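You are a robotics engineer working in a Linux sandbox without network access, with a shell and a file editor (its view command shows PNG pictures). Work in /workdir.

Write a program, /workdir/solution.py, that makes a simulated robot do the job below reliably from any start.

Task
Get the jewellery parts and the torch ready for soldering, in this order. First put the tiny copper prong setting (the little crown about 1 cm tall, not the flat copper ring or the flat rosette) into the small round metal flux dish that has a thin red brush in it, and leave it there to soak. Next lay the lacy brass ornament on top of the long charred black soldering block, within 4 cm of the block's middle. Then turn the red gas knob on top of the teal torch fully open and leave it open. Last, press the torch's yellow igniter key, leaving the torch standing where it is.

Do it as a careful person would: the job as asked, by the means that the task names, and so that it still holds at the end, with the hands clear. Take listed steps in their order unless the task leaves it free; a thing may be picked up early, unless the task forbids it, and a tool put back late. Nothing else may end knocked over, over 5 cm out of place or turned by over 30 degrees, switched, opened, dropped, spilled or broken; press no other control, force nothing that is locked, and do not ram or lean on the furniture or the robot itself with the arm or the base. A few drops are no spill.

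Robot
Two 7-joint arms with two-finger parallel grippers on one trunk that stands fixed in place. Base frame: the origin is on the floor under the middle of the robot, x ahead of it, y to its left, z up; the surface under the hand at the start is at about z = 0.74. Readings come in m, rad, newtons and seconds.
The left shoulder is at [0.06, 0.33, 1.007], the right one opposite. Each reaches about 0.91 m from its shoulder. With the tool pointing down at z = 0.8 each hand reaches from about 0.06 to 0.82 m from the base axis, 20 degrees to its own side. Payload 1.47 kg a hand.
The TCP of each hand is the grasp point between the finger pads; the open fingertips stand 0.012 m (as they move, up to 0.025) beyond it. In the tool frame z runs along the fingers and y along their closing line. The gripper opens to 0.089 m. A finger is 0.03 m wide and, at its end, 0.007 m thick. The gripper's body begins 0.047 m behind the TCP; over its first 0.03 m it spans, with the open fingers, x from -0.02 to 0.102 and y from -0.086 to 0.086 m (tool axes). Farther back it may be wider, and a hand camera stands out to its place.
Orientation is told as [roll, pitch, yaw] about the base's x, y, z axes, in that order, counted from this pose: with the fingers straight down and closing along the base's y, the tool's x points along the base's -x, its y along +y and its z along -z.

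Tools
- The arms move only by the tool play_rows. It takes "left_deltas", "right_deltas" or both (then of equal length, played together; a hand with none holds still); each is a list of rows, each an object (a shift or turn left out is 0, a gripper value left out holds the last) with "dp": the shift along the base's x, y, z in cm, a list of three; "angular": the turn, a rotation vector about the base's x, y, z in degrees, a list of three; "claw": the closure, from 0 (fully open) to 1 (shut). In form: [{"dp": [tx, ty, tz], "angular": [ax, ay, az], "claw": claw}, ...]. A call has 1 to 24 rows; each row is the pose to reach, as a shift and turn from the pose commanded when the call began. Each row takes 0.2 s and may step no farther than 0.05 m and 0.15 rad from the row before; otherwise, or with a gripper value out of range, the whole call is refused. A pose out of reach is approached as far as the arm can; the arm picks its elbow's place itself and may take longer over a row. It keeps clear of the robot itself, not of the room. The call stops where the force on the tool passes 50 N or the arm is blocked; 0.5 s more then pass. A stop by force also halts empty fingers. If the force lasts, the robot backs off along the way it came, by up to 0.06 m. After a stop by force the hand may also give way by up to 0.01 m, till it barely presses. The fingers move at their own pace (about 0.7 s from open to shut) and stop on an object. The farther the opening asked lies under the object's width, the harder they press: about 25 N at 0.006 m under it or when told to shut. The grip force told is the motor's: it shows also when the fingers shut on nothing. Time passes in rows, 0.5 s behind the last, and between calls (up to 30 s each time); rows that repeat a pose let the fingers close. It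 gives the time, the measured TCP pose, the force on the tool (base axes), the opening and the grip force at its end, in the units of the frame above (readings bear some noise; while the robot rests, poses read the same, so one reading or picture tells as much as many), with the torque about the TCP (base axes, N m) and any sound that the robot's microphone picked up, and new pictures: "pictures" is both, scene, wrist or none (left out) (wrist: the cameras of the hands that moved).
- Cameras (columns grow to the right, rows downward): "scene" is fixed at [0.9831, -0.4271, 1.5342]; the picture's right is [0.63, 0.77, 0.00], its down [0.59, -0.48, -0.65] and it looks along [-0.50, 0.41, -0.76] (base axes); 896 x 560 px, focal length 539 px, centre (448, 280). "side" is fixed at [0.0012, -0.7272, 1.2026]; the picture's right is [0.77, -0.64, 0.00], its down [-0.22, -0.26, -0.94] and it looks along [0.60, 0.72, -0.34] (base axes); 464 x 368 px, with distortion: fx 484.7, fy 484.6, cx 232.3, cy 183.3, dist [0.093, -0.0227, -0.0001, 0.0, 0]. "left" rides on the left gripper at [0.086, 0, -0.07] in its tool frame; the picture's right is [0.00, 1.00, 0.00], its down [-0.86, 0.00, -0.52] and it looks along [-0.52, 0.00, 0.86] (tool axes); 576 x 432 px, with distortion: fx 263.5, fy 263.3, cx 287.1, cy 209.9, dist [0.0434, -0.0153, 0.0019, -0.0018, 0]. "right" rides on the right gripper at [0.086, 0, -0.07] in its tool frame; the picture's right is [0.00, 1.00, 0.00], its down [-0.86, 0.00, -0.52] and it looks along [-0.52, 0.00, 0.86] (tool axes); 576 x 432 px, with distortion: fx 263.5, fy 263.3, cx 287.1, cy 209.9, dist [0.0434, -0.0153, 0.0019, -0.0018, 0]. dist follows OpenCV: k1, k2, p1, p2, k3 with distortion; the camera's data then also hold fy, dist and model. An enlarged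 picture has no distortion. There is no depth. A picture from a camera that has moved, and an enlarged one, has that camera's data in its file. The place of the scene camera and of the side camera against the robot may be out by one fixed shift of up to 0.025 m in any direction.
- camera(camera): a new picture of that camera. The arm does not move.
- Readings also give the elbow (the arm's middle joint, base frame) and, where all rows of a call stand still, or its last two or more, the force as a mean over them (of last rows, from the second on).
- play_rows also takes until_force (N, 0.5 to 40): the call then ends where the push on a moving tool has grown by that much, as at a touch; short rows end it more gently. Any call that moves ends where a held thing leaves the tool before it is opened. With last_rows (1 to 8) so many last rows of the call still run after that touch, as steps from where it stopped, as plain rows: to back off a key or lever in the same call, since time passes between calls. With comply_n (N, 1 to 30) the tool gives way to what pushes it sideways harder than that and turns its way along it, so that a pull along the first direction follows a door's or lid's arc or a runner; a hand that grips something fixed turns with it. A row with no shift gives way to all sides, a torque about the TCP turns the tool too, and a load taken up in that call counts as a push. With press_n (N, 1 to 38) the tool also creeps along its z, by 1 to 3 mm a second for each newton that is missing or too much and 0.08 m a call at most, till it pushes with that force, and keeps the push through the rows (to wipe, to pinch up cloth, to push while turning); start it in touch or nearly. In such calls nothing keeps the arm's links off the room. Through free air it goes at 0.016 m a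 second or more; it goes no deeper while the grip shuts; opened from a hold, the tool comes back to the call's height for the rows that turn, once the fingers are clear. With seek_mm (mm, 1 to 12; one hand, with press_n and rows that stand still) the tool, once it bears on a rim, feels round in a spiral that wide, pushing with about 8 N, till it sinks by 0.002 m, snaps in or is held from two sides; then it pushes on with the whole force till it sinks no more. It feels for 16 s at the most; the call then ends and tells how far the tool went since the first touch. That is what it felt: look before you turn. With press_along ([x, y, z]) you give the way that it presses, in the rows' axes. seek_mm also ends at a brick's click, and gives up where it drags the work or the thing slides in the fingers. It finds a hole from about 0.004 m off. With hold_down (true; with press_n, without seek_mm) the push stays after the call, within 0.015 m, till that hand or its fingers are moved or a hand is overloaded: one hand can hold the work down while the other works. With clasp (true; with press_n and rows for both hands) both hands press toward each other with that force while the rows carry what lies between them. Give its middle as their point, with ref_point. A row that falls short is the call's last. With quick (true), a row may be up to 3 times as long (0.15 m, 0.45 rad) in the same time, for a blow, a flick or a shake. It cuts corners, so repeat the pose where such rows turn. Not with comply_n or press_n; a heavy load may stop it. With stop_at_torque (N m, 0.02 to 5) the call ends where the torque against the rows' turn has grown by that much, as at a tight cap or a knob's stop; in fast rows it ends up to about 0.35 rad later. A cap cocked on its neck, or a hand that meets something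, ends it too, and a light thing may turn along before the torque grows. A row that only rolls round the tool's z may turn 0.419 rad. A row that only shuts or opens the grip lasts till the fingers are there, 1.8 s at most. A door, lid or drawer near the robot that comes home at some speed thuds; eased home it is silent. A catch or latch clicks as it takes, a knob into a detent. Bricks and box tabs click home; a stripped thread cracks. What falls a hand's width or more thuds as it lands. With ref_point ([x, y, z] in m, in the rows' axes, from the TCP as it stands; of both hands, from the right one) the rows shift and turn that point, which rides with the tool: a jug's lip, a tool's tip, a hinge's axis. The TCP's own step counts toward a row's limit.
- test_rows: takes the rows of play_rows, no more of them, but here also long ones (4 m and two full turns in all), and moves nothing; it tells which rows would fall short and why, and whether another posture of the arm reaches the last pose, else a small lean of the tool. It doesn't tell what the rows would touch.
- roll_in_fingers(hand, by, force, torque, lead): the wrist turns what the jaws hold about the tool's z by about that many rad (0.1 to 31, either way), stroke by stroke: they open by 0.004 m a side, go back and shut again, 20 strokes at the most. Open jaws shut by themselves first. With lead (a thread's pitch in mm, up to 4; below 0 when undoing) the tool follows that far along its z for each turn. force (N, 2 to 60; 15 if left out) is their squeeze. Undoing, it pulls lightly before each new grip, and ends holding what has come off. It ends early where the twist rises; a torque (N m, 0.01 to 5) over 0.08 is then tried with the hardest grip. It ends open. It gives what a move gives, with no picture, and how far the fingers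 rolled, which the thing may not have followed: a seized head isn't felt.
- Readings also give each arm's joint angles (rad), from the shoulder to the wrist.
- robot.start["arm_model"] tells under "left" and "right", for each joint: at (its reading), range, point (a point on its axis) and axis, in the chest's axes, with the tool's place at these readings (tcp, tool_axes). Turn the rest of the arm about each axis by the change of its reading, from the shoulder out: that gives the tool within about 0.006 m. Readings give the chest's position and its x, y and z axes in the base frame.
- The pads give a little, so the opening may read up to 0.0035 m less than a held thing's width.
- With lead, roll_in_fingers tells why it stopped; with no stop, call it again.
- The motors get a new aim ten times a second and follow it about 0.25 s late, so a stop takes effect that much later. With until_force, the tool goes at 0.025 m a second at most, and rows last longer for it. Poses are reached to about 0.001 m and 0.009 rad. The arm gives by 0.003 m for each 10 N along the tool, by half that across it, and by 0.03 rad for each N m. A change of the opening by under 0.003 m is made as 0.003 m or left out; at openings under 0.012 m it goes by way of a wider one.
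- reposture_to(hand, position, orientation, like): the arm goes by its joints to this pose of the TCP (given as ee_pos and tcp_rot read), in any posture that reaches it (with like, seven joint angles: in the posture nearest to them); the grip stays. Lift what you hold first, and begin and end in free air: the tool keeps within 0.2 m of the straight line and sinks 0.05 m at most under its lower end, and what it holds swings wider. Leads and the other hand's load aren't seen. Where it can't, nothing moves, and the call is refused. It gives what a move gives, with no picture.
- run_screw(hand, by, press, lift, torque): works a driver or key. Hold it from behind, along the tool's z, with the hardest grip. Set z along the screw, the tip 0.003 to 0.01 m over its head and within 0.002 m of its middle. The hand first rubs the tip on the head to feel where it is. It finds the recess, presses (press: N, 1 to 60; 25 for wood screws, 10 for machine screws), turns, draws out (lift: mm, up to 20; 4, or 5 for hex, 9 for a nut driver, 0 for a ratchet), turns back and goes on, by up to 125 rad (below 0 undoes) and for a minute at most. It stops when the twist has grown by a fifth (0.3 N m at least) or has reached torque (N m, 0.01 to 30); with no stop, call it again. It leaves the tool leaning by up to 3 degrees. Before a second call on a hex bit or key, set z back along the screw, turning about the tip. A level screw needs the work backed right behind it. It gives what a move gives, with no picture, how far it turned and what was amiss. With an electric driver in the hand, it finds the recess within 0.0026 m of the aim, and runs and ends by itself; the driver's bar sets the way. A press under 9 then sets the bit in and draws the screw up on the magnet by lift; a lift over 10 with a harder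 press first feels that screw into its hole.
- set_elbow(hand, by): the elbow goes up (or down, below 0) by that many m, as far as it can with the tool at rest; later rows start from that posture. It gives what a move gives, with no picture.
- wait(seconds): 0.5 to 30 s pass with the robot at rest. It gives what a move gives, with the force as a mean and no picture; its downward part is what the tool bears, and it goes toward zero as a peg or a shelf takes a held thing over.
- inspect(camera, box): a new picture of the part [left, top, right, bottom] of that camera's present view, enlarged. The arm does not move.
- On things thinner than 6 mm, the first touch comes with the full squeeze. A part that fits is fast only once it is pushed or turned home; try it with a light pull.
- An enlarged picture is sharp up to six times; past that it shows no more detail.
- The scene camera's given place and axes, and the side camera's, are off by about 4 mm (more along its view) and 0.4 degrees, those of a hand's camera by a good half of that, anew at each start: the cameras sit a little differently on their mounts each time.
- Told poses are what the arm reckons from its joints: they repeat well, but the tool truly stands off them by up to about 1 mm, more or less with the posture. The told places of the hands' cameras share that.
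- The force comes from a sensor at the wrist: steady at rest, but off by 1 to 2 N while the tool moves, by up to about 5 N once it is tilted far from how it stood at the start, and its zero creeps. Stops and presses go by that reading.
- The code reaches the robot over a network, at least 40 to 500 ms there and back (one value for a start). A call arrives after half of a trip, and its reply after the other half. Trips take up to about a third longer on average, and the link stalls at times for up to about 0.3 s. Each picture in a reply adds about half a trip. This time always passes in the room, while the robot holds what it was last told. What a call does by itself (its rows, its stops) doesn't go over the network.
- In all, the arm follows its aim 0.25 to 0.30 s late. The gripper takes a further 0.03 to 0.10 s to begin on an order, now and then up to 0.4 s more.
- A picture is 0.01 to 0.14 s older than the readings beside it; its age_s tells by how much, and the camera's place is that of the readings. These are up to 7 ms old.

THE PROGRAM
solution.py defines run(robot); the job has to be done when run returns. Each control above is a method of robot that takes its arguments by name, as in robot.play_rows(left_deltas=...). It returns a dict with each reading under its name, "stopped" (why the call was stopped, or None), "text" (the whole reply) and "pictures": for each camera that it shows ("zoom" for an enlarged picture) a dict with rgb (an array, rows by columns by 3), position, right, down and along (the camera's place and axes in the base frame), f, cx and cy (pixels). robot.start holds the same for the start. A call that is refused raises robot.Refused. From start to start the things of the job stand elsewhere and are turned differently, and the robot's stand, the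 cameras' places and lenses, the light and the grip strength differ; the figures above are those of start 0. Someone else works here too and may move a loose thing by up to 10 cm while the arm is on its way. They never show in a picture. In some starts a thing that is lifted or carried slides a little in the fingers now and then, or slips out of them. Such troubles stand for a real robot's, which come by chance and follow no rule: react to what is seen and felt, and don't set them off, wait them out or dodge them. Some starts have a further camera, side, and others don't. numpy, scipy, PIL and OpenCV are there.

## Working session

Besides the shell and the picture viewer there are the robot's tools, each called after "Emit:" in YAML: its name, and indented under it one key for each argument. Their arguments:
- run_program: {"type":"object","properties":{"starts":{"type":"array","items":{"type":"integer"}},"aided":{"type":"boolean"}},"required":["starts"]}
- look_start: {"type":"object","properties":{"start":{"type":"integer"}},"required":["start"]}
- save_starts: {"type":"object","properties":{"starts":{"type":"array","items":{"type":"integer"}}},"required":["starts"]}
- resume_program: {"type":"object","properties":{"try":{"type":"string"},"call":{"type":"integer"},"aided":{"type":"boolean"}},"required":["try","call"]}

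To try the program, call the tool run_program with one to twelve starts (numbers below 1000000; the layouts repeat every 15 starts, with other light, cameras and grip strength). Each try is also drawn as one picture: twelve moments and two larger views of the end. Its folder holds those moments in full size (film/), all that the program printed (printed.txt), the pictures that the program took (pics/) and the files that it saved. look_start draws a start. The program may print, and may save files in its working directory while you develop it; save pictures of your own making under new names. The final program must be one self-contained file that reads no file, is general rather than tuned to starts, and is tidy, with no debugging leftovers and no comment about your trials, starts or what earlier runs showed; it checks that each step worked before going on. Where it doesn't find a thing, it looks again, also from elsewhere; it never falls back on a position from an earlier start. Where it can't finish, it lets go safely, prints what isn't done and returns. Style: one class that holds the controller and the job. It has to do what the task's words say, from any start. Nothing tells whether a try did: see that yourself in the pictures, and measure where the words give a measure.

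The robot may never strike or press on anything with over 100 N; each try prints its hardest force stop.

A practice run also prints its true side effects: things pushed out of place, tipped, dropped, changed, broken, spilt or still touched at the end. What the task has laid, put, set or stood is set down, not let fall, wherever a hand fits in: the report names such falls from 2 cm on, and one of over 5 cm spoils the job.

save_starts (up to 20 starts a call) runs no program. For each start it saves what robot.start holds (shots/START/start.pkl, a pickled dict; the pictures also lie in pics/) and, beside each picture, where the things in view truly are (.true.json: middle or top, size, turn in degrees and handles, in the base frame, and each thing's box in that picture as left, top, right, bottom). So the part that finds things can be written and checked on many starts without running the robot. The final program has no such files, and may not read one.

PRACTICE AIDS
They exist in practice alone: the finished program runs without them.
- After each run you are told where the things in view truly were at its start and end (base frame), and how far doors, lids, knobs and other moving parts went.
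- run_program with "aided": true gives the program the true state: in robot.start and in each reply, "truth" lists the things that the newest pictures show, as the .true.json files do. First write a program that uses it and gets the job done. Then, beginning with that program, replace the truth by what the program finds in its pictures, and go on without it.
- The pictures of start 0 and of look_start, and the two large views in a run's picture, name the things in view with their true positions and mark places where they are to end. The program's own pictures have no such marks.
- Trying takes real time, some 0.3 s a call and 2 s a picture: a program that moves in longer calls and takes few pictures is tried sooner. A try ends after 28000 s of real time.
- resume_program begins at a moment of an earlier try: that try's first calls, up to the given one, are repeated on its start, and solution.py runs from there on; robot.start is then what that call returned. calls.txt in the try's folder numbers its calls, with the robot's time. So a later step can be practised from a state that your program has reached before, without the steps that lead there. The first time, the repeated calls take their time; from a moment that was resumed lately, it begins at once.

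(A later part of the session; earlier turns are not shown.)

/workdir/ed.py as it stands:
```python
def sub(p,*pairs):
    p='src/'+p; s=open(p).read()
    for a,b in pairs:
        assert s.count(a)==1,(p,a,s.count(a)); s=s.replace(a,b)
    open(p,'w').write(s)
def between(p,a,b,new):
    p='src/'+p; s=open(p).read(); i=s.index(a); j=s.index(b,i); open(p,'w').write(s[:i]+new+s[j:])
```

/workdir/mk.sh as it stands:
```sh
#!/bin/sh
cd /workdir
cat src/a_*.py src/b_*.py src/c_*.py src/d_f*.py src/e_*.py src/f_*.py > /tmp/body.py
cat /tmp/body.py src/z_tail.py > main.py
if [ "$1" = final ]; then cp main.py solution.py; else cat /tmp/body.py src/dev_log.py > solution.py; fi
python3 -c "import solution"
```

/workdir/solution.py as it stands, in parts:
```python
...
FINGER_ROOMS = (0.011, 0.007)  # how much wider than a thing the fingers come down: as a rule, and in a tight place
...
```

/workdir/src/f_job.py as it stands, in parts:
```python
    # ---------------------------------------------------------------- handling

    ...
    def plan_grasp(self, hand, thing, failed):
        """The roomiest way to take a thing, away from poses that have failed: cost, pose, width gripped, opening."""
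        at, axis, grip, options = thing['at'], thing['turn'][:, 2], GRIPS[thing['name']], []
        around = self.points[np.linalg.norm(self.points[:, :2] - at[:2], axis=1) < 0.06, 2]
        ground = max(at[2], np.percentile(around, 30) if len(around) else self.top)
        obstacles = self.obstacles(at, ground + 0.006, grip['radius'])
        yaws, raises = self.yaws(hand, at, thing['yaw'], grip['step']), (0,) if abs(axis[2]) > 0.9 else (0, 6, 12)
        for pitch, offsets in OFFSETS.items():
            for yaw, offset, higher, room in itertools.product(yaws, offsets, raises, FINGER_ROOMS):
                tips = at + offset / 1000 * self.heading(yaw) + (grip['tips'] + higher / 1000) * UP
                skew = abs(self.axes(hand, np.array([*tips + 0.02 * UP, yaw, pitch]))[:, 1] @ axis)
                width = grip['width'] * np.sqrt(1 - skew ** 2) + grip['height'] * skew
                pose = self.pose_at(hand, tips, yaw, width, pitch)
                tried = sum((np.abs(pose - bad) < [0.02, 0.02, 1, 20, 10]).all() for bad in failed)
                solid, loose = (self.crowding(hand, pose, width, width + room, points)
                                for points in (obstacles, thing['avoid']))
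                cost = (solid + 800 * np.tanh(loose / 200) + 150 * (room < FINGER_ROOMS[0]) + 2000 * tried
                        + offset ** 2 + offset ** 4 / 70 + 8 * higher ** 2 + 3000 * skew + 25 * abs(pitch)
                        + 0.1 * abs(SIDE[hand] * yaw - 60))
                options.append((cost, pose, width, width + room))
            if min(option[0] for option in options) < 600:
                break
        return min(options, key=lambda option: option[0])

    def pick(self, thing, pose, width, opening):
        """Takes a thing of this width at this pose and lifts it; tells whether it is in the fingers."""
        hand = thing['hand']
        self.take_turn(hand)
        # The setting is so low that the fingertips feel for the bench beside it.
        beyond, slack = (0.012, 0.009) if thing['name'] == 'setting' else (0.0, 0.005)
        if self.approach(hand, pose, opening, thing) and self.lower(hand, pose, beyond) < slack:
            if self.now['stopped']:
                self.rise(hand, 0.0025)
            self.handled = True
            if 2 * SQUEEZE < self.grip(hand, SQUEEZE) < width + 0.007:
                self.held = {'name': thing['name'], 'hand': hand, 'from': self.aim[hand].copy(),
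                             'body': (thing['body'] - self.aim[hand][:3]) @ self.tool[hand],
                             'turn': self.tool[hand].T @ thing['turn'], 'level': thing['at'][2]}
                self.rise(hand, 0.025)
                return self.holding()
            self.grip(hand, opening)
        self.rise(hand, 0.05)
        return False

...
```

Emit:
run_program:
  starts: [78,79,82,83,84,85]

```text
start 78: the program ran to its end; ended at 428 s after 237 calls; force stops 0; side effects: none; picture: runs/032_start78/film.png
truly, at the start (base frame, m): copper prong setting middle [0.461, 0.012, 0.744], turned -76.0 degrees; flux dish middle [0.34, 0.064, 0.755], turned -90.0 degrees; brass filigree ornament middle [0.703, -0.26, 0.749], turned -98.0 degrees; charred soldering block middle [0.436, 0.218, 0.761], turned -90.0 degrees; torch gas knob middle [0.57, 0.04, 0.901], turned to 0.0 degrees (shut 0.0, open 120.0); torch igniter key middle [0.543, 0.04, 0.871], slid to -0.0 (shut 0.0, open 0.005); clay crucible middle [0.455, -0.232, 0.754], turned -98.0 degrees; bright copper wire middle [0.412, -0.214, 0.742], turned -90.0 degrees; thick copper wire middle [0.422, -0.219, 0.741], turned -90.0 degrees; brass square middle [0.416, -0.194, 0.74], turned -90.0 degrees; bright copper wire middle [0.441, -0.189, 0.741], turned -90.0 degrees; fine copper wire middle [0.392, -0.233, 0.74], turned -90.0 degrees; rotary handpiece middle [0.504, -0.256, 0.753], turned -90.0 degrees; bent copper strip middle [0.396, -0.149, 0.74], turned -90.0 degrees; rusty chasing punch middle [0.394, -0.292, 0.746], turned -90.0 degrees; pumice stone middle [0.51, -0.214, 0.748], turned -70.0 degrees
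truly, at the end (base frame, m): copper prong setting middle [0.332, 0.056, 0.759], turned -111.0 degrees; flux dish middle [0.339, 0.061, 0.755], turned -90.0 degrees; brass filigree ornament middle [0.438, 0.217, 0.782], turned -80.0 degrees; charred soldering block middle [0.436, 0.218, 0.761], turned -90.0 degrees; torch gas knob middle [0.572, 0.037, 0.901], turned to 120.0 degrees (shut 0.0, open 120.0); torch igniter key middle [0.545, 0.036, 0.871], slid to -0.0 (shut 0.0, open 0.005); phone middle [0.433, -0.481, 0.794], turned -132.0 degrees; small plastic disc middle [0.36, -0.409, 0.742], turned -90.0 degrees; phone stand middle [0.41, -0.458, 0.77], turned -132.0 degrees; brass shanked ball burr middle [0.379, -0.337, 0.742], turned -90.0 degrees; rusty chasing punch middle [0.394, -0.292, 0.746], turned -90.0 degrees; balled tissue middle [0.479, -0.4, 0.749]; red wire coil middle [0.46, -0.341, 0.759], turned -90.0 degrees; brass sheet middle [0.448, -0.344, 0.74], turned -90.0 degrees
truly, parts that move: torch gas knob turns from 0 (shut) to 120 (open) degrees: 0 at the start, 0 to 120 on the way, 120 at the end; torch igniter key slides from 0 (shut) to 5 (open) mm: -0 at the start, -0 to 5 on the way, -0 at the end; soldering tweezers leaf turns from 0 (shut) to 2 (open) degrees: -0 at the start, -0 to -0 on the way, -0 at the end; blue lined tool drawer slides from 0 (shut) to 330 (open) mm: 0 at the start, 0 to 0 on the way, 0 at the end; chain nose pliers handle turns from 0 (shut) to 35 (open) degrees: 0 at the start, 0 to 0 on the way, 0 at the end
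  143 c70 L setting l 0.81 [0.4601 0.0095 0.7425] 14
  154 c78 plan l 362 [14.  0.] w0.011+11
  169 c84 lower [ 0.466  0.011  0.77  14.     0.   ] over -0.0050 touch F 0.7
  172 c86 grip 0.003 -> 0.0112
  182 c91 lower [  0.336   0.057   0.782 -20.      0.   ] over 0.0049 touch F 0.2
  194 c102 L setting l 0.81 [0.331  0.0546 0.7585] 68
  221 c120 L ornament r 0.97 [ 0.7035 -0.251   0.7405] -101
  239 c130 plan r 652 [-56. -15.] w0.049+11
  258 c137 lower [  0.704  -0.251   0.776 -56.101 -15.   ] over -0.0001  F -0.9
  260 c138 grip 0.003 -> 0.0493
  275 c143 lower [  0.436   0.225   0.814 -37.5   -15.   ] over -0.0038 touch F 0.1
  297 c156 L ornament l 0.99 [0.4372 0.2232 0.7745] -83
  316 c172 L torch l 0.88 [0.569  0.038  0.7445] 178 open=2
  344 c185 knob [0.57   0.0383 0.9246 0.    ] True
  385 c210 L torch l 0.95 [0.5695 0.0355 0.7445] -177 open=121
  401 c216 ['heard: click'] w 0.0476
  418 c227 L torch l 0.89 [0.571  0.0355 0.7445] -177 open=121

start 79: the program ran to its end; ended at 421 s after 235 calls; force stops 0; side effects: none; picture: runs/032_start79/film.png
truly, at the start (base frame, m): copper prong setting middle [0.404, 0.005, 0.744], turned -123.0 degrees; flux dish middle [0.389, 0.064, 0.755], turned -90.0 degrees; brass filigree ornament middle [0.753, -0.26, 0.749], turned -98.0 degrees; charred soldering block middle [0.486, 0.218, 0.761], turned -90.0 degrees; torch gas knob middle [0.62, 0.04, 0.901], turned to 0.0 degrees (shut 0.0, open 120.0); torch igniter key middle [0.593, 0.04, 0.871], slid to -0.0 (shut 0.0, open 0.005); flux brush middle [0.387, 0.086, 0.768], turned -91.0 degrees; chain nose pliers handle middle [0.384, -0.117, 0.745], turned to 0.0 degrees (shut 0.0, open 35.0); chain nose pliers middle [0.412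, -0.116, 0.745], turned -90.0 degrees; bent copper strip middle [0.447, -0.149, 0.74], turned -90.0 degrees; round wooden block middle [0.453, 0.025, 0.781], turned -90.0 degrees; bright copper wire middle [0.462, -0.214, 0.742], turned -90.0 degrees; fine copper wire middle [0.442, -0.233, 0.74], turned -90.0 degrees; brass square middle [0.466, -0.194, 0.74], turned -90.0 degrees; thick copper wire middle [0.472, -0.219, 0.741], turned -90.0 degrees; copper halo ring middle [0.385, -0.028, 0.741], turned -90.0 degrees
truly, at the end (base frame, m): copper prong setting middle [0.386, 0.055, 0.759], turned -121.0 degrees; flux dish middle [0.389, 0.062, 0.755], turned -90.0 degrees; brass filigree ornament middle [0.491, 0.215, 0.782], turned -79.0 degrees; charred soldering block middle [0.486, 0.218, 0.761], turned -90.0 degrees; torch gas knob middle [0.624, 0.037, 0.901], turned to 119.9 degrees (shut 0.0, open 120.0); torch igniter key middle [0.597, 0.034, 0.871], slid to -0.0 (shut 0.0, open 0.005); phone middle [0.483, -0.481, 0.794], turned -132.0 degrees; small plastic disc middle [0.41, -0.409, 0.742], turned -90.0 degrees; phone stand middle [0.46, -0.458, 0.77], turned -132.0 degrees; brass shanked ball burr middle [0.429, -0.337, 0.742], turned -90.0 degrees; rusty chasing punch middle [0.444, -0.292, 0.746], turned -90.0 degrees
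truly, parts that move: torch gas knob turns from 0 (shut) to 120 (open) degrees: 0 at the start, 0 to 119.9 on the way, 119.9 at the end; torch igniter key slides from 0 (shut) to 5 (open) mm: -0 at the start, -0 to 5 on the way, -0 at the end; chain nose pliers handle turns from 0 (shut) to 35 (open) degrees: 0 at the start, 0 to 0 on the way, 0 at the end; soldering tweezers leaf turns from 0 (shut) to 2 (open) degrees: -0 at the start, -0 to -0 on the way, -0 at the end; blue lined tool drawer slides from 0 (shut) to 330 (open) mm: 0 at the start, 0 to 0 on the way, 0 at the end
  138 c70 L setting l 0.76 [0.4037 0.0042 0.7435] 58
  147 c78 plan l 442 [ 58. -15.] w0.011+11
  162 c83 lower [  0.402   0.001   0.774  58.    -15.   ] over -0.0056 touch F 0.1
  164 c85 grip 0.003 -> 0.0112
  173 c89 lower [  0.384   0.053   0.786  60.    -15.   ] over 0.0035 touch F 0.0
  186 c100 L setting l 0.73 [0.3859 0.0541 0.7575] 60
  214 c118 L ornament r 0.94 [ 0.7535 -0.2505  0.7375] -102
  232 c128 plan r 590 [-57. -15.] w0.049+11
  250 c135 lower [  0.754  -0.251   0.773 -56.92  -15.   ] over 0.0002  F -0.1
  252 c136 grip 0.003 -> 0.0493
  268 c141 lower [  0.488   0.222   0.813 -37.5   -15.   ] over -0.0052 touch F 0.3
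  291 c154 L ornament l 0.99 [0.4898 0.2217 0.7735] -81
  310 c170 L torch l 0.88 [0.6195 0.0395 0.7435] 179 open=1
  338 c183 knob [0.6209 0.0395 0.9254 0.    ] True
  378 c208 L torch l 0.89 [0.621  0.0365 0.7435] -174 open=120
  394 c214 ['heard: click'] w 0.0476
  411 c225 L torch l 0.86 [0.623  0.0365 0.7435] -174 open=120

start 82: the program ran to its end; ended at 440 s after 237 calls; force stops 0; side effects: none; picture: runs/032_start82/film.png
truly, at the start (base frame, m): copper prong setting middle [0.313, -0.094, 0.744], turned 132.0 degrees; flux dish middle [0.339, 0.064, 0.755], turned -90.0 degrees; brass filigree ornament middle [0.703, -0.26, 0.749], turned -98.0 degrees; charred soldering block middle [0.436, 0.218, 0.761], turned -90.0 degrees; torch gas knob middle [0.57, 0.04, 0.901], turned to 0.0 degrees (shut 0.0, open 120.0); torch igniter key middle [0.543, 0.04, 0.871], slid to -0.0 (shut 0.0, open 0.005); flux brush middle [0.337, 0.086, 0.768], turned -91.0 degrees; round wooden block middle [0.403, 0.025, 0.781], turned -90.0 degrees; sooted clay tile middle [0.389, 0.224, 0.744], turned -90.0 degrees; butane torch middle [0.585, 0.04, 0.818], turned -90.0 degrees; chain nose pliers middle [0.362, -0.116, 0.745], turned -90.0 degrees; chain nose pliers handle middle [0.334, -0.117, 0.745], turned to 0.0 degrees (shut 0.0, open 35.0); broken black tile middle [0.487, 0.248, 0.744], turned -90.0 degrees; bent copper strip middle [0.397, -0.149, 0.74], turned -90.0 degrees; brass square middle [0.416, -0.194, 0.74], turned -90.0 degrees; bright copper wire middle [0.412, -0.214, 0.742], turned -90.0 degrees
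truly, at the end (base frame, m): copper prong setting middle [0.335, 0.061, 0.759], turned 61.0 degrees; flux dish middle [0.337, 0.062, 0.755], turned -90.0 degrees; brass filigree ornament middle [0.44, 0.215, 0.782], turned -79.0 degrees; charred soldering block middle [0.436, 0.218, 0.761], turned -90.0 degrees; torch gas knob middle [0.572, 0.04, 0.901], turned to 118.7 degrees (shut 0.0, open 120.0); torch igniter key middle [0.546, 0.038, 0.871], slid to -0.0 (shut 0.0, open 0.005); phone middle [0.433, -0.481, 0.794], turned -132.0 degrees; small plastic disc middle [0.36, -0.409, 0.742], turned -90.0 degrees; phone stand middle [0.41, -0.458, 0.77], turned -132.0 degrees; brass shanked ball burr middle [0.379, -0.337, 0.742], turned -90.0 degrees; rusty chasing punch middle [0.394, -0.292, 0.746], turned -90.0 degrees; balled tissue middle [0.479, -0.4, 0.749]; red wire coil middle [0.46, -0.341, 0.759], turned -90.0 degrees; fine copper wire middle [0.401, -0.289, 0.74], turned -90.0 degrees; brass sheet middle [0.448, -0.344, 0.74], turned -90.0 degrees; brass sheet middle [0.481, -0.332, 0.74], turned -90.0 degrees
truly, parts that move: torch gas knob turns from 0 (shut) to 120 (open) degrees: 0 at the start, 0 to 120 on the way, 118.7 at the end; torch igniter key slides from 0 (shut) to 5 (open) mm: -0 at the start, -0 to 5 on the way, -0 at the end; chain nose pliers handle turns from 0 (shut) to 35 (open) degrees: 0 at the start, 0 to 0 on the way, 0 at the end; soldering tweezers leaf turns from 0 (shut) to 2 (open) degrees: -0 at the start, -0 to -0 on the way, -0 at the end; blue lined tool drawer slides from 0 (shut) to 330 (open) mm: 0 at the start, 0 to 0 on the way, 0 at the end
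  136 c68 L setting r 0.78 [ 0.3133 -0.0937  0.7397] 42
  146 c76 plan r 1 [-48.   0.] w0.011+11
  160 c82 lower [  0.313  -0.094   0.767 -48.      0.   ] over -0.0018 touch F -0.2
  163 c84 grip 0.003 -> 0.0112
  174 c89 lower [   0.336    0.062    0.783 -120.       0.   ] over 0.0016 touch F -0.5
  197 c102 L setting l 0.77 [0.3347 0.0608 0.7557] 60
  227 c120 L ornament r 0.94 [ 0.705  -0.251   0.7377] -101
  246 c130 plan r 772 [-56. -15.] w0.049+11
  265 c137 lower [  0.705  -0.251   0.774 -56.008 -15.   ] over 0.0001  F -0.7
  267 c138 grip 0.003 -> 0.0493
  282 c143 lower [  0.438   0.223   0.809 -37.5   -15.   ] over -0.0011 touch F 0.5
  306 c156 L ornament l 0.99 [0.4392 0.2234 0.7697] -82
  327 c172 L torch l 0.91 [0.5695 0.0405 0.7397] 180 open=1
  355 c185 knob [0.5697 0.0398 0.9249 0.    ] True
  397 c210 L torch l 0.96 [0.569  0.041  0.7397] -174 open=120
  414 c216 ['heard: click'] w 0.0476
  431 c227 L torch l 0.90 [0.571  0.041  0.7417] -174 open=119

start 83: the program ran to its end; ended at 450 s after 240 calls; force stops 0; side effects: none; picture: runs/032_start83/film.png
truly, at the start (base frame, m): copper prong setting middle [0.571, -0.035, 0.744], turned -85.0 degrees; flux dish middle [0.39, 0.064, 0.755], turned -90.0 degrees; brass filigree ornament middle [0.753, -0.26, 0.749], turned -98.0 degrees; charred soldering block middle [0.486, 0.218, 0.761], turned -90.0 degrees; torch gas knob middle [0.62, 0.04, 0.901], turned to 0.0 degrees (shut 0.0, open 120.0); torch igniter key middle [0.593, 0.04, 0.871], slid to -0.0 (shut 0.0, open 0.005); flux brush middle [0.387, 0.086, 0.768], turned -91.0 degrees; chain nose pliers handle middle [0.384, -0.117, 0.745], turned to 0.0 degrees (shut 0.0, open 35.0); round wooden block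 middle [0.453, 0.025, 0.781], turned -90.0 degrees; chain nose pliers middle [0.412, -0.116, 0.745], turned -90.0 degrees; bent copper strip middle [0.446, -0.149, 0.74], turned -90.0 degrees; sooted clay tile middle [0.439, 0.224, 0.744], turned -90.0 degrees; copper halo ring middle [0.385, -0.028, 0.741], turned -90.0 degrees; steel binding wire middle [0.441, -0.06, 0.74], turned -90.0 degrees; brass square middle [0.466, -0.194, 0.74], turned -90.0 degrees; bright copper wire middle [0.462, -0.214, 0.742], turned -90.0 degrees
truly, at the end (base frame, m): copper prong setting middle [0.386, 0.056, 0.759], turned 160.0 degrees; flux dish middle [0.389, 0.064, 0.755], turned -90.0 degrees; brass filigree ornament middle [0.487, 0.218, 0.782], turned -79.0 degrees; charred soldering block middle [0.486, 0.218, 0.761], turned -90.0 degrees; torch gas knob middle [0.621, 0.04, 0.901], turned to 120.0 degrees (shut 0.0, open 120.0); torch igniter key middle [0.594, 0.038, 0.871], slid to -0.0 (shut 0.0, open 0.005); phone middle [0.483, -0.481, 0.794], turned -132.0 degrees; small plastic disc middle [0.41, -0.409, 0.742], turned -90.0 degrees; phone stand middle [0.46, -0.458, 0.77], turned -132.0 degrees; brass shanked ball burr middle [0.429, -0.337, 0.742], turned -90.0 degrees; rusty chasing punch middle [0.444, -0.292, 0.746], turned -90.0 degrees; red wire coil middle [0.51, -0.341, 0.759], turned -90.0 degrees
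truly, parts that move: torch gas knob turns from 0 (shut) to 120 (open) degrees: 0 at the start, 0 to 120 on the way, 120 at the end; torch igniter key slides from 0 (shut) to 5 (open) mm: -0 at the start, -0 to 5 on the way, -0 at the end; chain nose pliers handle turns from 0 (shut) to 35 (open) degrees: 0 at the start, 0 to 0 on the way, 0 at the end; soldering tweezers leaf turns from 0 (shut) to 2 (open) degrees: -0 at the start, -0 to -0 on the way, -0 at the end; blue lined tool drawer slides from 0 (shut) to 330 (open) mm: 0 at the start, 0 to 0 on the way, 0 at the end
  138 c68 L setting r 0.75 [ 0.5725 -0.0345  0.7385] 6
  148 c76 plan r 195 [6. 0.] w0.011+11
  166 c83 lower [ 0.564 -0.035  0.766  6.     0.   ] over -0.0002 touch F 0.3
  169 c85 grip 0.003 -> 0.0113
  183 c91 lower [   0.389    0.065    0.783 -110.       0.   ] over 0.0032 touch F 0.6
  208 c104 L setting l 0.82 [0.385  0.0563 0.7545] 70
  235 c122 L ornament r 0.96 [ 0.7565 -0.252   0.7365] -102
  254 c132 plan r 637 [-140.    0.] w0.049+11
  274 c140 lower [   0.763   -0.246    0.769 -139.553    0.   ] over 0.0002  F 0.2
  276 c141 grip 0.003 -> 0.0493
  292 c146 lower [   0.491    0.235    0.806 -120.       0.   ] over -0.0024 touch F 0.7
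  315 c159 L ornament l 0.99 [0.4852 0.226  0.7705] -82
  335 c175 L torch l 0.87 [0.6185 0.041  0.7405] 180 open=1
  364 c188 knob [0.6192 0.0402 0.9248 0.    ] True
  406 c213 L torch l 0.94 [0.618  0.0405 0.7405] -176 open=122
  423 c219 ['heard: click'] w 0.0476
  440 c230 L torch l 0.89 [0.619  0.041  0.7405] -176 open=121

start 84: the program ran to its end; ended at 376 s after 236 calls; force stops 0; side effects: none; picture: runs/032_start84/film.png
truly, at the start (base frame, m): copper prong setting middle [0.362, -0.204, 0.744], turned -74.0 degrees; flux dish middle [0.389, 0.064, 0.755], turned -90.0 degrees; brass filigree ornament middle [0.753, -0.26, 0.749], turned -98.0 degrees; charred soldering block middle [0.486, 0.218, 0.761], turned -90.0 degrees; torch gas knob middle [0.62, 0.04, 0.901], turned to 0.0 degrees (shut 0.0, open 120.0); torch igniter key middle [0.593, 0.04, 0.871], slid to -0.0 (shut 0.0, open 0.005); flux brush middle [0.387, 0.086, 0.768], turned -91.0 degrees; sooted clay tile middle [0.439, 0.224, 0.744], turned -90.0 degrees; round wooden block middle [0.453, 0.025, 0.781], turned -90.0 degrees; broken black tile middle [0.537, 0.248, 0.744], turned -90.0 degrees; butane torch middle [0.635, 0.04, 0.818], turned -90.0 degrees; copper halo ring middle [0.385, -0.028, 0.741], turned -90.0 degrees; chain nose pliers handle middle [0.384, -0.117, 0.745], turned to 0.0 degrees (shut 0.0, open 35.0); chain nose pliers middle [0.412, -0.116, 0.745], turned -90.0 degrees; steel binding wire middle [0.441, -0.06, 0.74], turned -90.0 degrees; bent copper strip middle [0.447, -0.149, 0.74], turned -90.0 degrees
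truly, at the end (base frame, m): copper prong setting middle [0.39, 0.059, 0.759], turned -120.0 degrees; flux dish middle [0.39, 0.062, 0.755], turned -90.0 degrees; brass filigree ornament middle [0.485, 0.217, 0.782], turned -73.0 degrees; charred soldering block middle [0.486, 0.218, 0.761], turned -90.0 degrees; torch gas knob middle [0.619, 0.04, 0.901], turned to 120.0 degrees (shut 0.0, open 120.0); torch igniter key middle [0.592, 0.038, 0.871], slid to -0.0 (shut 0.0, open 0.005); phone middle [0.483, -0.481, 0.794], turned -132.0 degrees; small plastic disc middle [0.41, -0.409, 0.742], turned -90.0 degrees; phone stand middle [0.46, -0.458, 0.77], turned -132.0 degrees; brass shanked ball burr middle [0.429, -0.337, 0.742], turned -90.0 degrees; rusty chasing punch middle [0.444, -0.292, 0.746], turned -90.0 degrees; fine copper wire middle [0.449, -0.292, 0.74], turned -90.0 degrees; fine copper wire middle [0.451, -0.289, 0.74], turned -90.0 degrees; red wire coil middle [0.51, -0.341, 0.759], turned -90.0 degrees
truly, parts that move: torch gas knob turns from 0 (shut) to 120 (open) degrees: 0 at the start, 0 to 120 on the way, 120 at the end; torch igniter key slides from 0 (shut) to 5 (open) mm: -0 at the start, -0 to 5 on the way, -0 at the end; chain nose pliers handle turns from 0 (shut) to 35 (open) degrees: 0 at the start, 0 to 0 on the way, 0 at the end; soldering tweezers leaf turns from 0 (shut) to 2 (open) degrees: -0 at the start, -0 to -0 on the way, -0 at the end; blue lined tool drawer slides from 0 (shut) to 330 (open) mm: 0 at the start, 0 to 0 on the way, 0 at the end
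  114 c68 L setting r 0.77 [ 0.364  -0.2035  0.7377] 16
  124 c76 plan r 2 [-74.   0.] w0.011+11
  136 c82 lower [  0.364  -0.204   0.765 -74.      0.   ] over 0.0001 touch F 0.2
  139 c84 grip 0.003 -> 0.0112
  148 c89 lower [   0.389    0.06     0.783 -120.       0.   ] over 0.0016 touch F -0.1
  168 c102 L setting l 0.79 [0.3874 0.058  0.7537] 60
  190 c120 L ornament r 0.95 [ 0.758  -0.251   0.7337] -102
  207 c130 plan r 592 [-50. -15.] w0.049+11
  223 c137 lower [  0.758  -0.251   0.77  -49.824 -15.   ] over 0.0003  F 0.6
  225 c138 grip 0.003 -> 0.0488
  240 c143 lower [  0.485   0.222   0.808 -30.    -15.   ] over -0.0021 touch F 0.4
  259 c156 L ornament l 0.98 [0.4813 0.2234 0.7697] -75
  274 c172 L torch l 0.84 [0.6175 0.0395 0.7417] 179 open=1
  299 c185 knob [0.6182 0.0387 0.925  0.    ] True
  336 c210 L torch l 0.93 [0.6165 0.039  0.7397] -176 open=121
  352 c216 ['heard: click'] w 0.0476
  368 c227 L torch l 0.86 [0.616  0.039  0.7417] -176 open=121

start 85: the program ran to its end; ended at 424 s after 271 calls; force stops 0; side effects: none; picture: runs/032_start85/film.png
truly, at the start (base frame, m): copper prong setting middle [0.316, 0.045, 0.744], turned 152.0 degrees; flux dish middle [0.34, 0.114, 0.755], turned -90.0 degrees; brass filigree ornament middle [0.703, -0.21, 0.749], turned -98.0 degrees; charred soldering block middle [0.436, 0.268, 0.761], turned -90.0 degrees; torch gas knob middle [0.57, 0.09, 0.901], turned to 0.0 degrees (shut 0.0, open 120.0); torch igniter key middle [0.543, 0.09, 0.871], slid to -0.0 (shut 0.0, open 0.005); clay crucible middle [0.455, -0.182, 0.754], turned -98.0 degrees; sooted clay tile middle [0.389, 0.274, 0.744], turned -90.0 degrees; flux brush middle [0.337, 0.136, 0.768], turned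 -91.0 degrees; bright copper wire middle [0.441, -0.139, 0.741], turned -90.0 degrees; rotary handpiece middle [0.504, -0.206, 0.753], turned -90.0 degrees; bright copper wire middle [0.412, -0.164, 0.742], turned -90.0 degrees; thick copper wire middle [0.422, -0.169, 0.741], turned -90.0 degrees; brass square middle [0.416, -0.144, 0.74], turned -90.0 degrees; pumice stone middle [0.51, -0.164, 0.748], turned -70.0 degrees; fine copper wire middle [0.392, -0.183, 0.74], turned -90.0 degrees
truly, at the end (base frame, m): copper prong setting middle [0.333, 0.109, 0.759], turned -10.0 degrees; flux dish middle [0.338, 0.113, 0.755], turned -90.0 degrees; brass filigree ornament middle [0.437, 0.269, 0.782], turned -79.0 degrees; charred soldering block middle [0.436, 0.268, 0.761], turned -90.0 degrees; torch gas knob middle [0.574, 0.088, 0.901], turned to 120.0 degrees (shut 0.0, open 120.0); torch igniter key middle [0.547, 0.086, 0.871], slid to -0.0 (shut 0.0, open 0.005); phone middle [0.433, -0.431, 0.794], turned -132.0 degrees; phone stand middle [0.41, -0.408, 0.77], turned -132.0 degrees; small plastic disc middle [0.36, -0.359, 0.742], turned -90.0 degrees; brass shanked ball burr middle [0.379, -0.287, 0.742], turned -90.0 degrees; sooted clay tile middle [0.389, 0.274, 0.744], turned -90.0 degrees; balled tissue middle [0.479, -0.35, 0.749]; brass sheet middle [0.448, -0.294, 0.74], turned -90.0 degrees; red wire coil middle [0.46, -0.291, 0.759], turned -90.0 degrees; rusty chasing punch middle [0.394, -0.242, 0.746], turned -90.0 degrees
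truly, parts that move: torch gas knob turns from 0 (shut) to 120 (open) degrees: 0 at the start, 0 to 120 on the way, 120 at the end; torch igniter key slides from 0 (shut) to 5 (open) mm: -0 at the start, -0 to 5 on the way, -0 at the end; soldering tweezers leaf turns from 0 (shut) to 2 (open) degrees: -0 at the start, -0 to -0 on the way, -0 at the end; chain nose pliers handle turns from 0 (shut) to 35 (open) degrees: 0 at the start, 0 to 0 on the way, 0 at the end; blue lined tool drawer slides from 0 (shut) to 330 (open) mm: 0 at the start, 0 to 0 on the way, 0 at the end
  122 c70 L setting l 0.77 [0.3155 0.0452 0.744 ] 62
  129 c78 plan l 118 [-28.   0.] w0.011+11
  140 c84 lower [  0.313   0.047   0.771 -28.      0.   ] over -0.0054 touch F -0.1
  142 c86 grip 0.003 -> 0.0112
  157 c92 lower [  0.338   0.109   0.783 170.      0.   ] over 0.0033 touch F 0.4
  172 c104 L setting l 0.72 [0.3324 0.1093 0.758 ] 80
  196 c122 L ornament r 0.96 [ 0.703 -0.204  0.74 ] -101
  210 c132 plan r 599 [-86.   0.] w0.049+7
  227 c140 lower [  0.703  -0.204   0.773 -86.04    0.   ] over 0.0047 touch F 0.6
  242 c152 L ornament r 0.94 [ 0.712 -0.206  0.74 ] -106
  257 c162 plan r 1465 [-46. -30.] w0.049+11
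  274 c168 lower [  0.708  -0.202   0.777 -46.442 -30.   ] over -0.0001  F -1.9
  275 c169 grip 0.003 -> 0.0492
  290 c174 lower [  0.432   0.279   0.814 -22.5   -30.   ] over -0.0032 touch F -0.5
  311 c188 L ornament l 0.97 [0.4358 0.2776 0.774 ] -82
  327 c204 L torch l 0.87 [0.5695 0.0905 0.742 ] 179 open=1
  352 c217 knob [0.5701 0.0899 0.9263 0.    ] True
  386 c242 L torch l 0.90 [0.5705 0.0885 0.744 ] -176 open=122
  400 c248 ['heard: click'] w 0.0477
  415 c259 L torch l 0.86 [0.5725 0.089  0.744 ] -176 open=121
```

```bash
cd /workdir; cat > /tmp/e.py <<'EOF'
import sys; sys.path.insert(0,'/workdir')
from ed import *
sub('f_job.py',("150 * (room < FINGER_ROOMS[0])","300 * (room < FINGER_ROOMS[0])"),
("else (0.0, 0.005)","else (0.0, 0.003)"))
EOF
python3 /tmp/e.py; ./mk.sh final; rm -rf src_v4; cp -r src src_v4; awk 'length>120 {print FILENAME":"FNR}' solution.py; python3 - <<'EOF'
import ast,re
s=open('/workdir/solution.py').read(); t=ast.parse(s)
names=[n.name for n in ast.walk(t) if isinstance(n,ast.FunctionDef)]+[n.targets[0].id for n in t.body if isinstance(n,ast.Assign)]
print([n for n in names if len(re.findall(r'\b'+n+r'\b',s))<2])
print(re.findall(r'open\(|print\(.*|truth|start ?\d',s))
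print(set(re.findall(r'self\.(\w+) =',s))-set(re.findall(r'self\.(\w+) =',s[:s.index('# ------')])))
EOF
grep -n "#" solution.py | cut -c1-150; tail -c 200 solution.py
```

```text
['run', '__init__', 'find_dish', 'find_ornament', 'find_torch', 'find_block', 'find_setting']
["print(f'Stopped because {trouble}. Not done:', '; '.join(name for name, _ in steps[done:]))", "print(f'Stopped because {trouble}. Not done: take the hands back')"]
set()
14:# A pose is [x, y, z, yaw, pitch] in m and degrees. A view is a dict: rgb, at, axes (rows: right, down, along), K.
17:REACH = 0.82  # level distance from the shoulder at which a leaning hand still gets to the bench
18:REST = [0.33, -0.79, -0.37, 2.12, -0.26, 1.76, -2.6]  # a parked arm's joint angles, with room to go anywhere from there
20:FREE_RAY = 12.0  # degrees from the tool's z to the middle of what a hand camera sees past the fingers
22:KNOB_HEIGHT = 0.163  # of the gas knob's disc over the foot of the torch
23:KNOB_TOP = 0.168  # of the ridge on it
24:KNOB_DEPTH = 0.0075  # how far under that the fingertips grip; much lower, they would catch the torch's head
27:KNOB_TRAVEL = 120.0  # degrees, anticlockwise from above
28:KNOB_SPARE = 6.0  # degrees turned beyond that, since the torch gives a little
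29:KNOB_DOUBT = 4.5  # degrees by which a picture may misjudge the knob's angle
33:TILES = ((0.36, 12), (0.64, 20))  # how far ahead a survey tile lies, and how far its view leans
35:# For a close look at each thing: the height aimed at, the camera's distance and half the width taken in.
38:# For each thing carried: its width and height, the fingertips' height over its underside, the radius of the part
39:# gripped, the step in degrees between the ways to grip it, and how far off the planned height it may touch down.
42:FINGER_ROOMS = (0.011, 0.007)  # how much wider than a thing the fingers come down: as a rule, and in a tight place
43:SQUEEZE = 0.003  # the opening asked for to hold a thing
44:# For each pitch of the hand, where the middle of the fingertips may stand from the thing's middle, in mm along the yaw.
68:    # ---------------------------------------------------------------- moving
223:    # ---------------------------------------------------------------- seeing
402:        # Low specks that stand out from all round them are noise on the bare bench.
408:        # What seems to hang before the bench's near edge is a mismatch on the floor.
426:    # ---------------------------------------------------------------- finding
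427:    # A finder takes views, a point and how far round it to search. It returns its finds, the best first:
428:    # dicts with score, at (the middle of the thing's underside) and, where it has one, yaw.
717:    # ---------------------------------------------------------------- searching
746:        # Each camera misjudges heights by a little; from here on both are made to agree.
795:    # ---------------------------------------------------------------- handling
884:        # The setting is so low that the fingertips feel for the bench beside it.
902:        # A setting taken from the bench tells its height better than the look at the dish does.
975:            # The two arms reckon a little differently, so each one does fine work from its own measurements.
993:    # ---------------------------------------------------------------- the job
1024:        # The camera's own error turns with the hand, so two looks from different rolls tell what it is.
1035:        # The pictures don't tell the knob's height well enough, so the shut fingertips feel for its top.
1070:            # A short turn with some to spare is sure to meet the stop, so a rougher reading will do after it.
      self.clear_hands()
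        except self.robot.Refused as trouble:
            print(f'Stopped because {trouble}. Not done: take the hands back')


def run(robot):
    SolderingPrep(robot).work()
```

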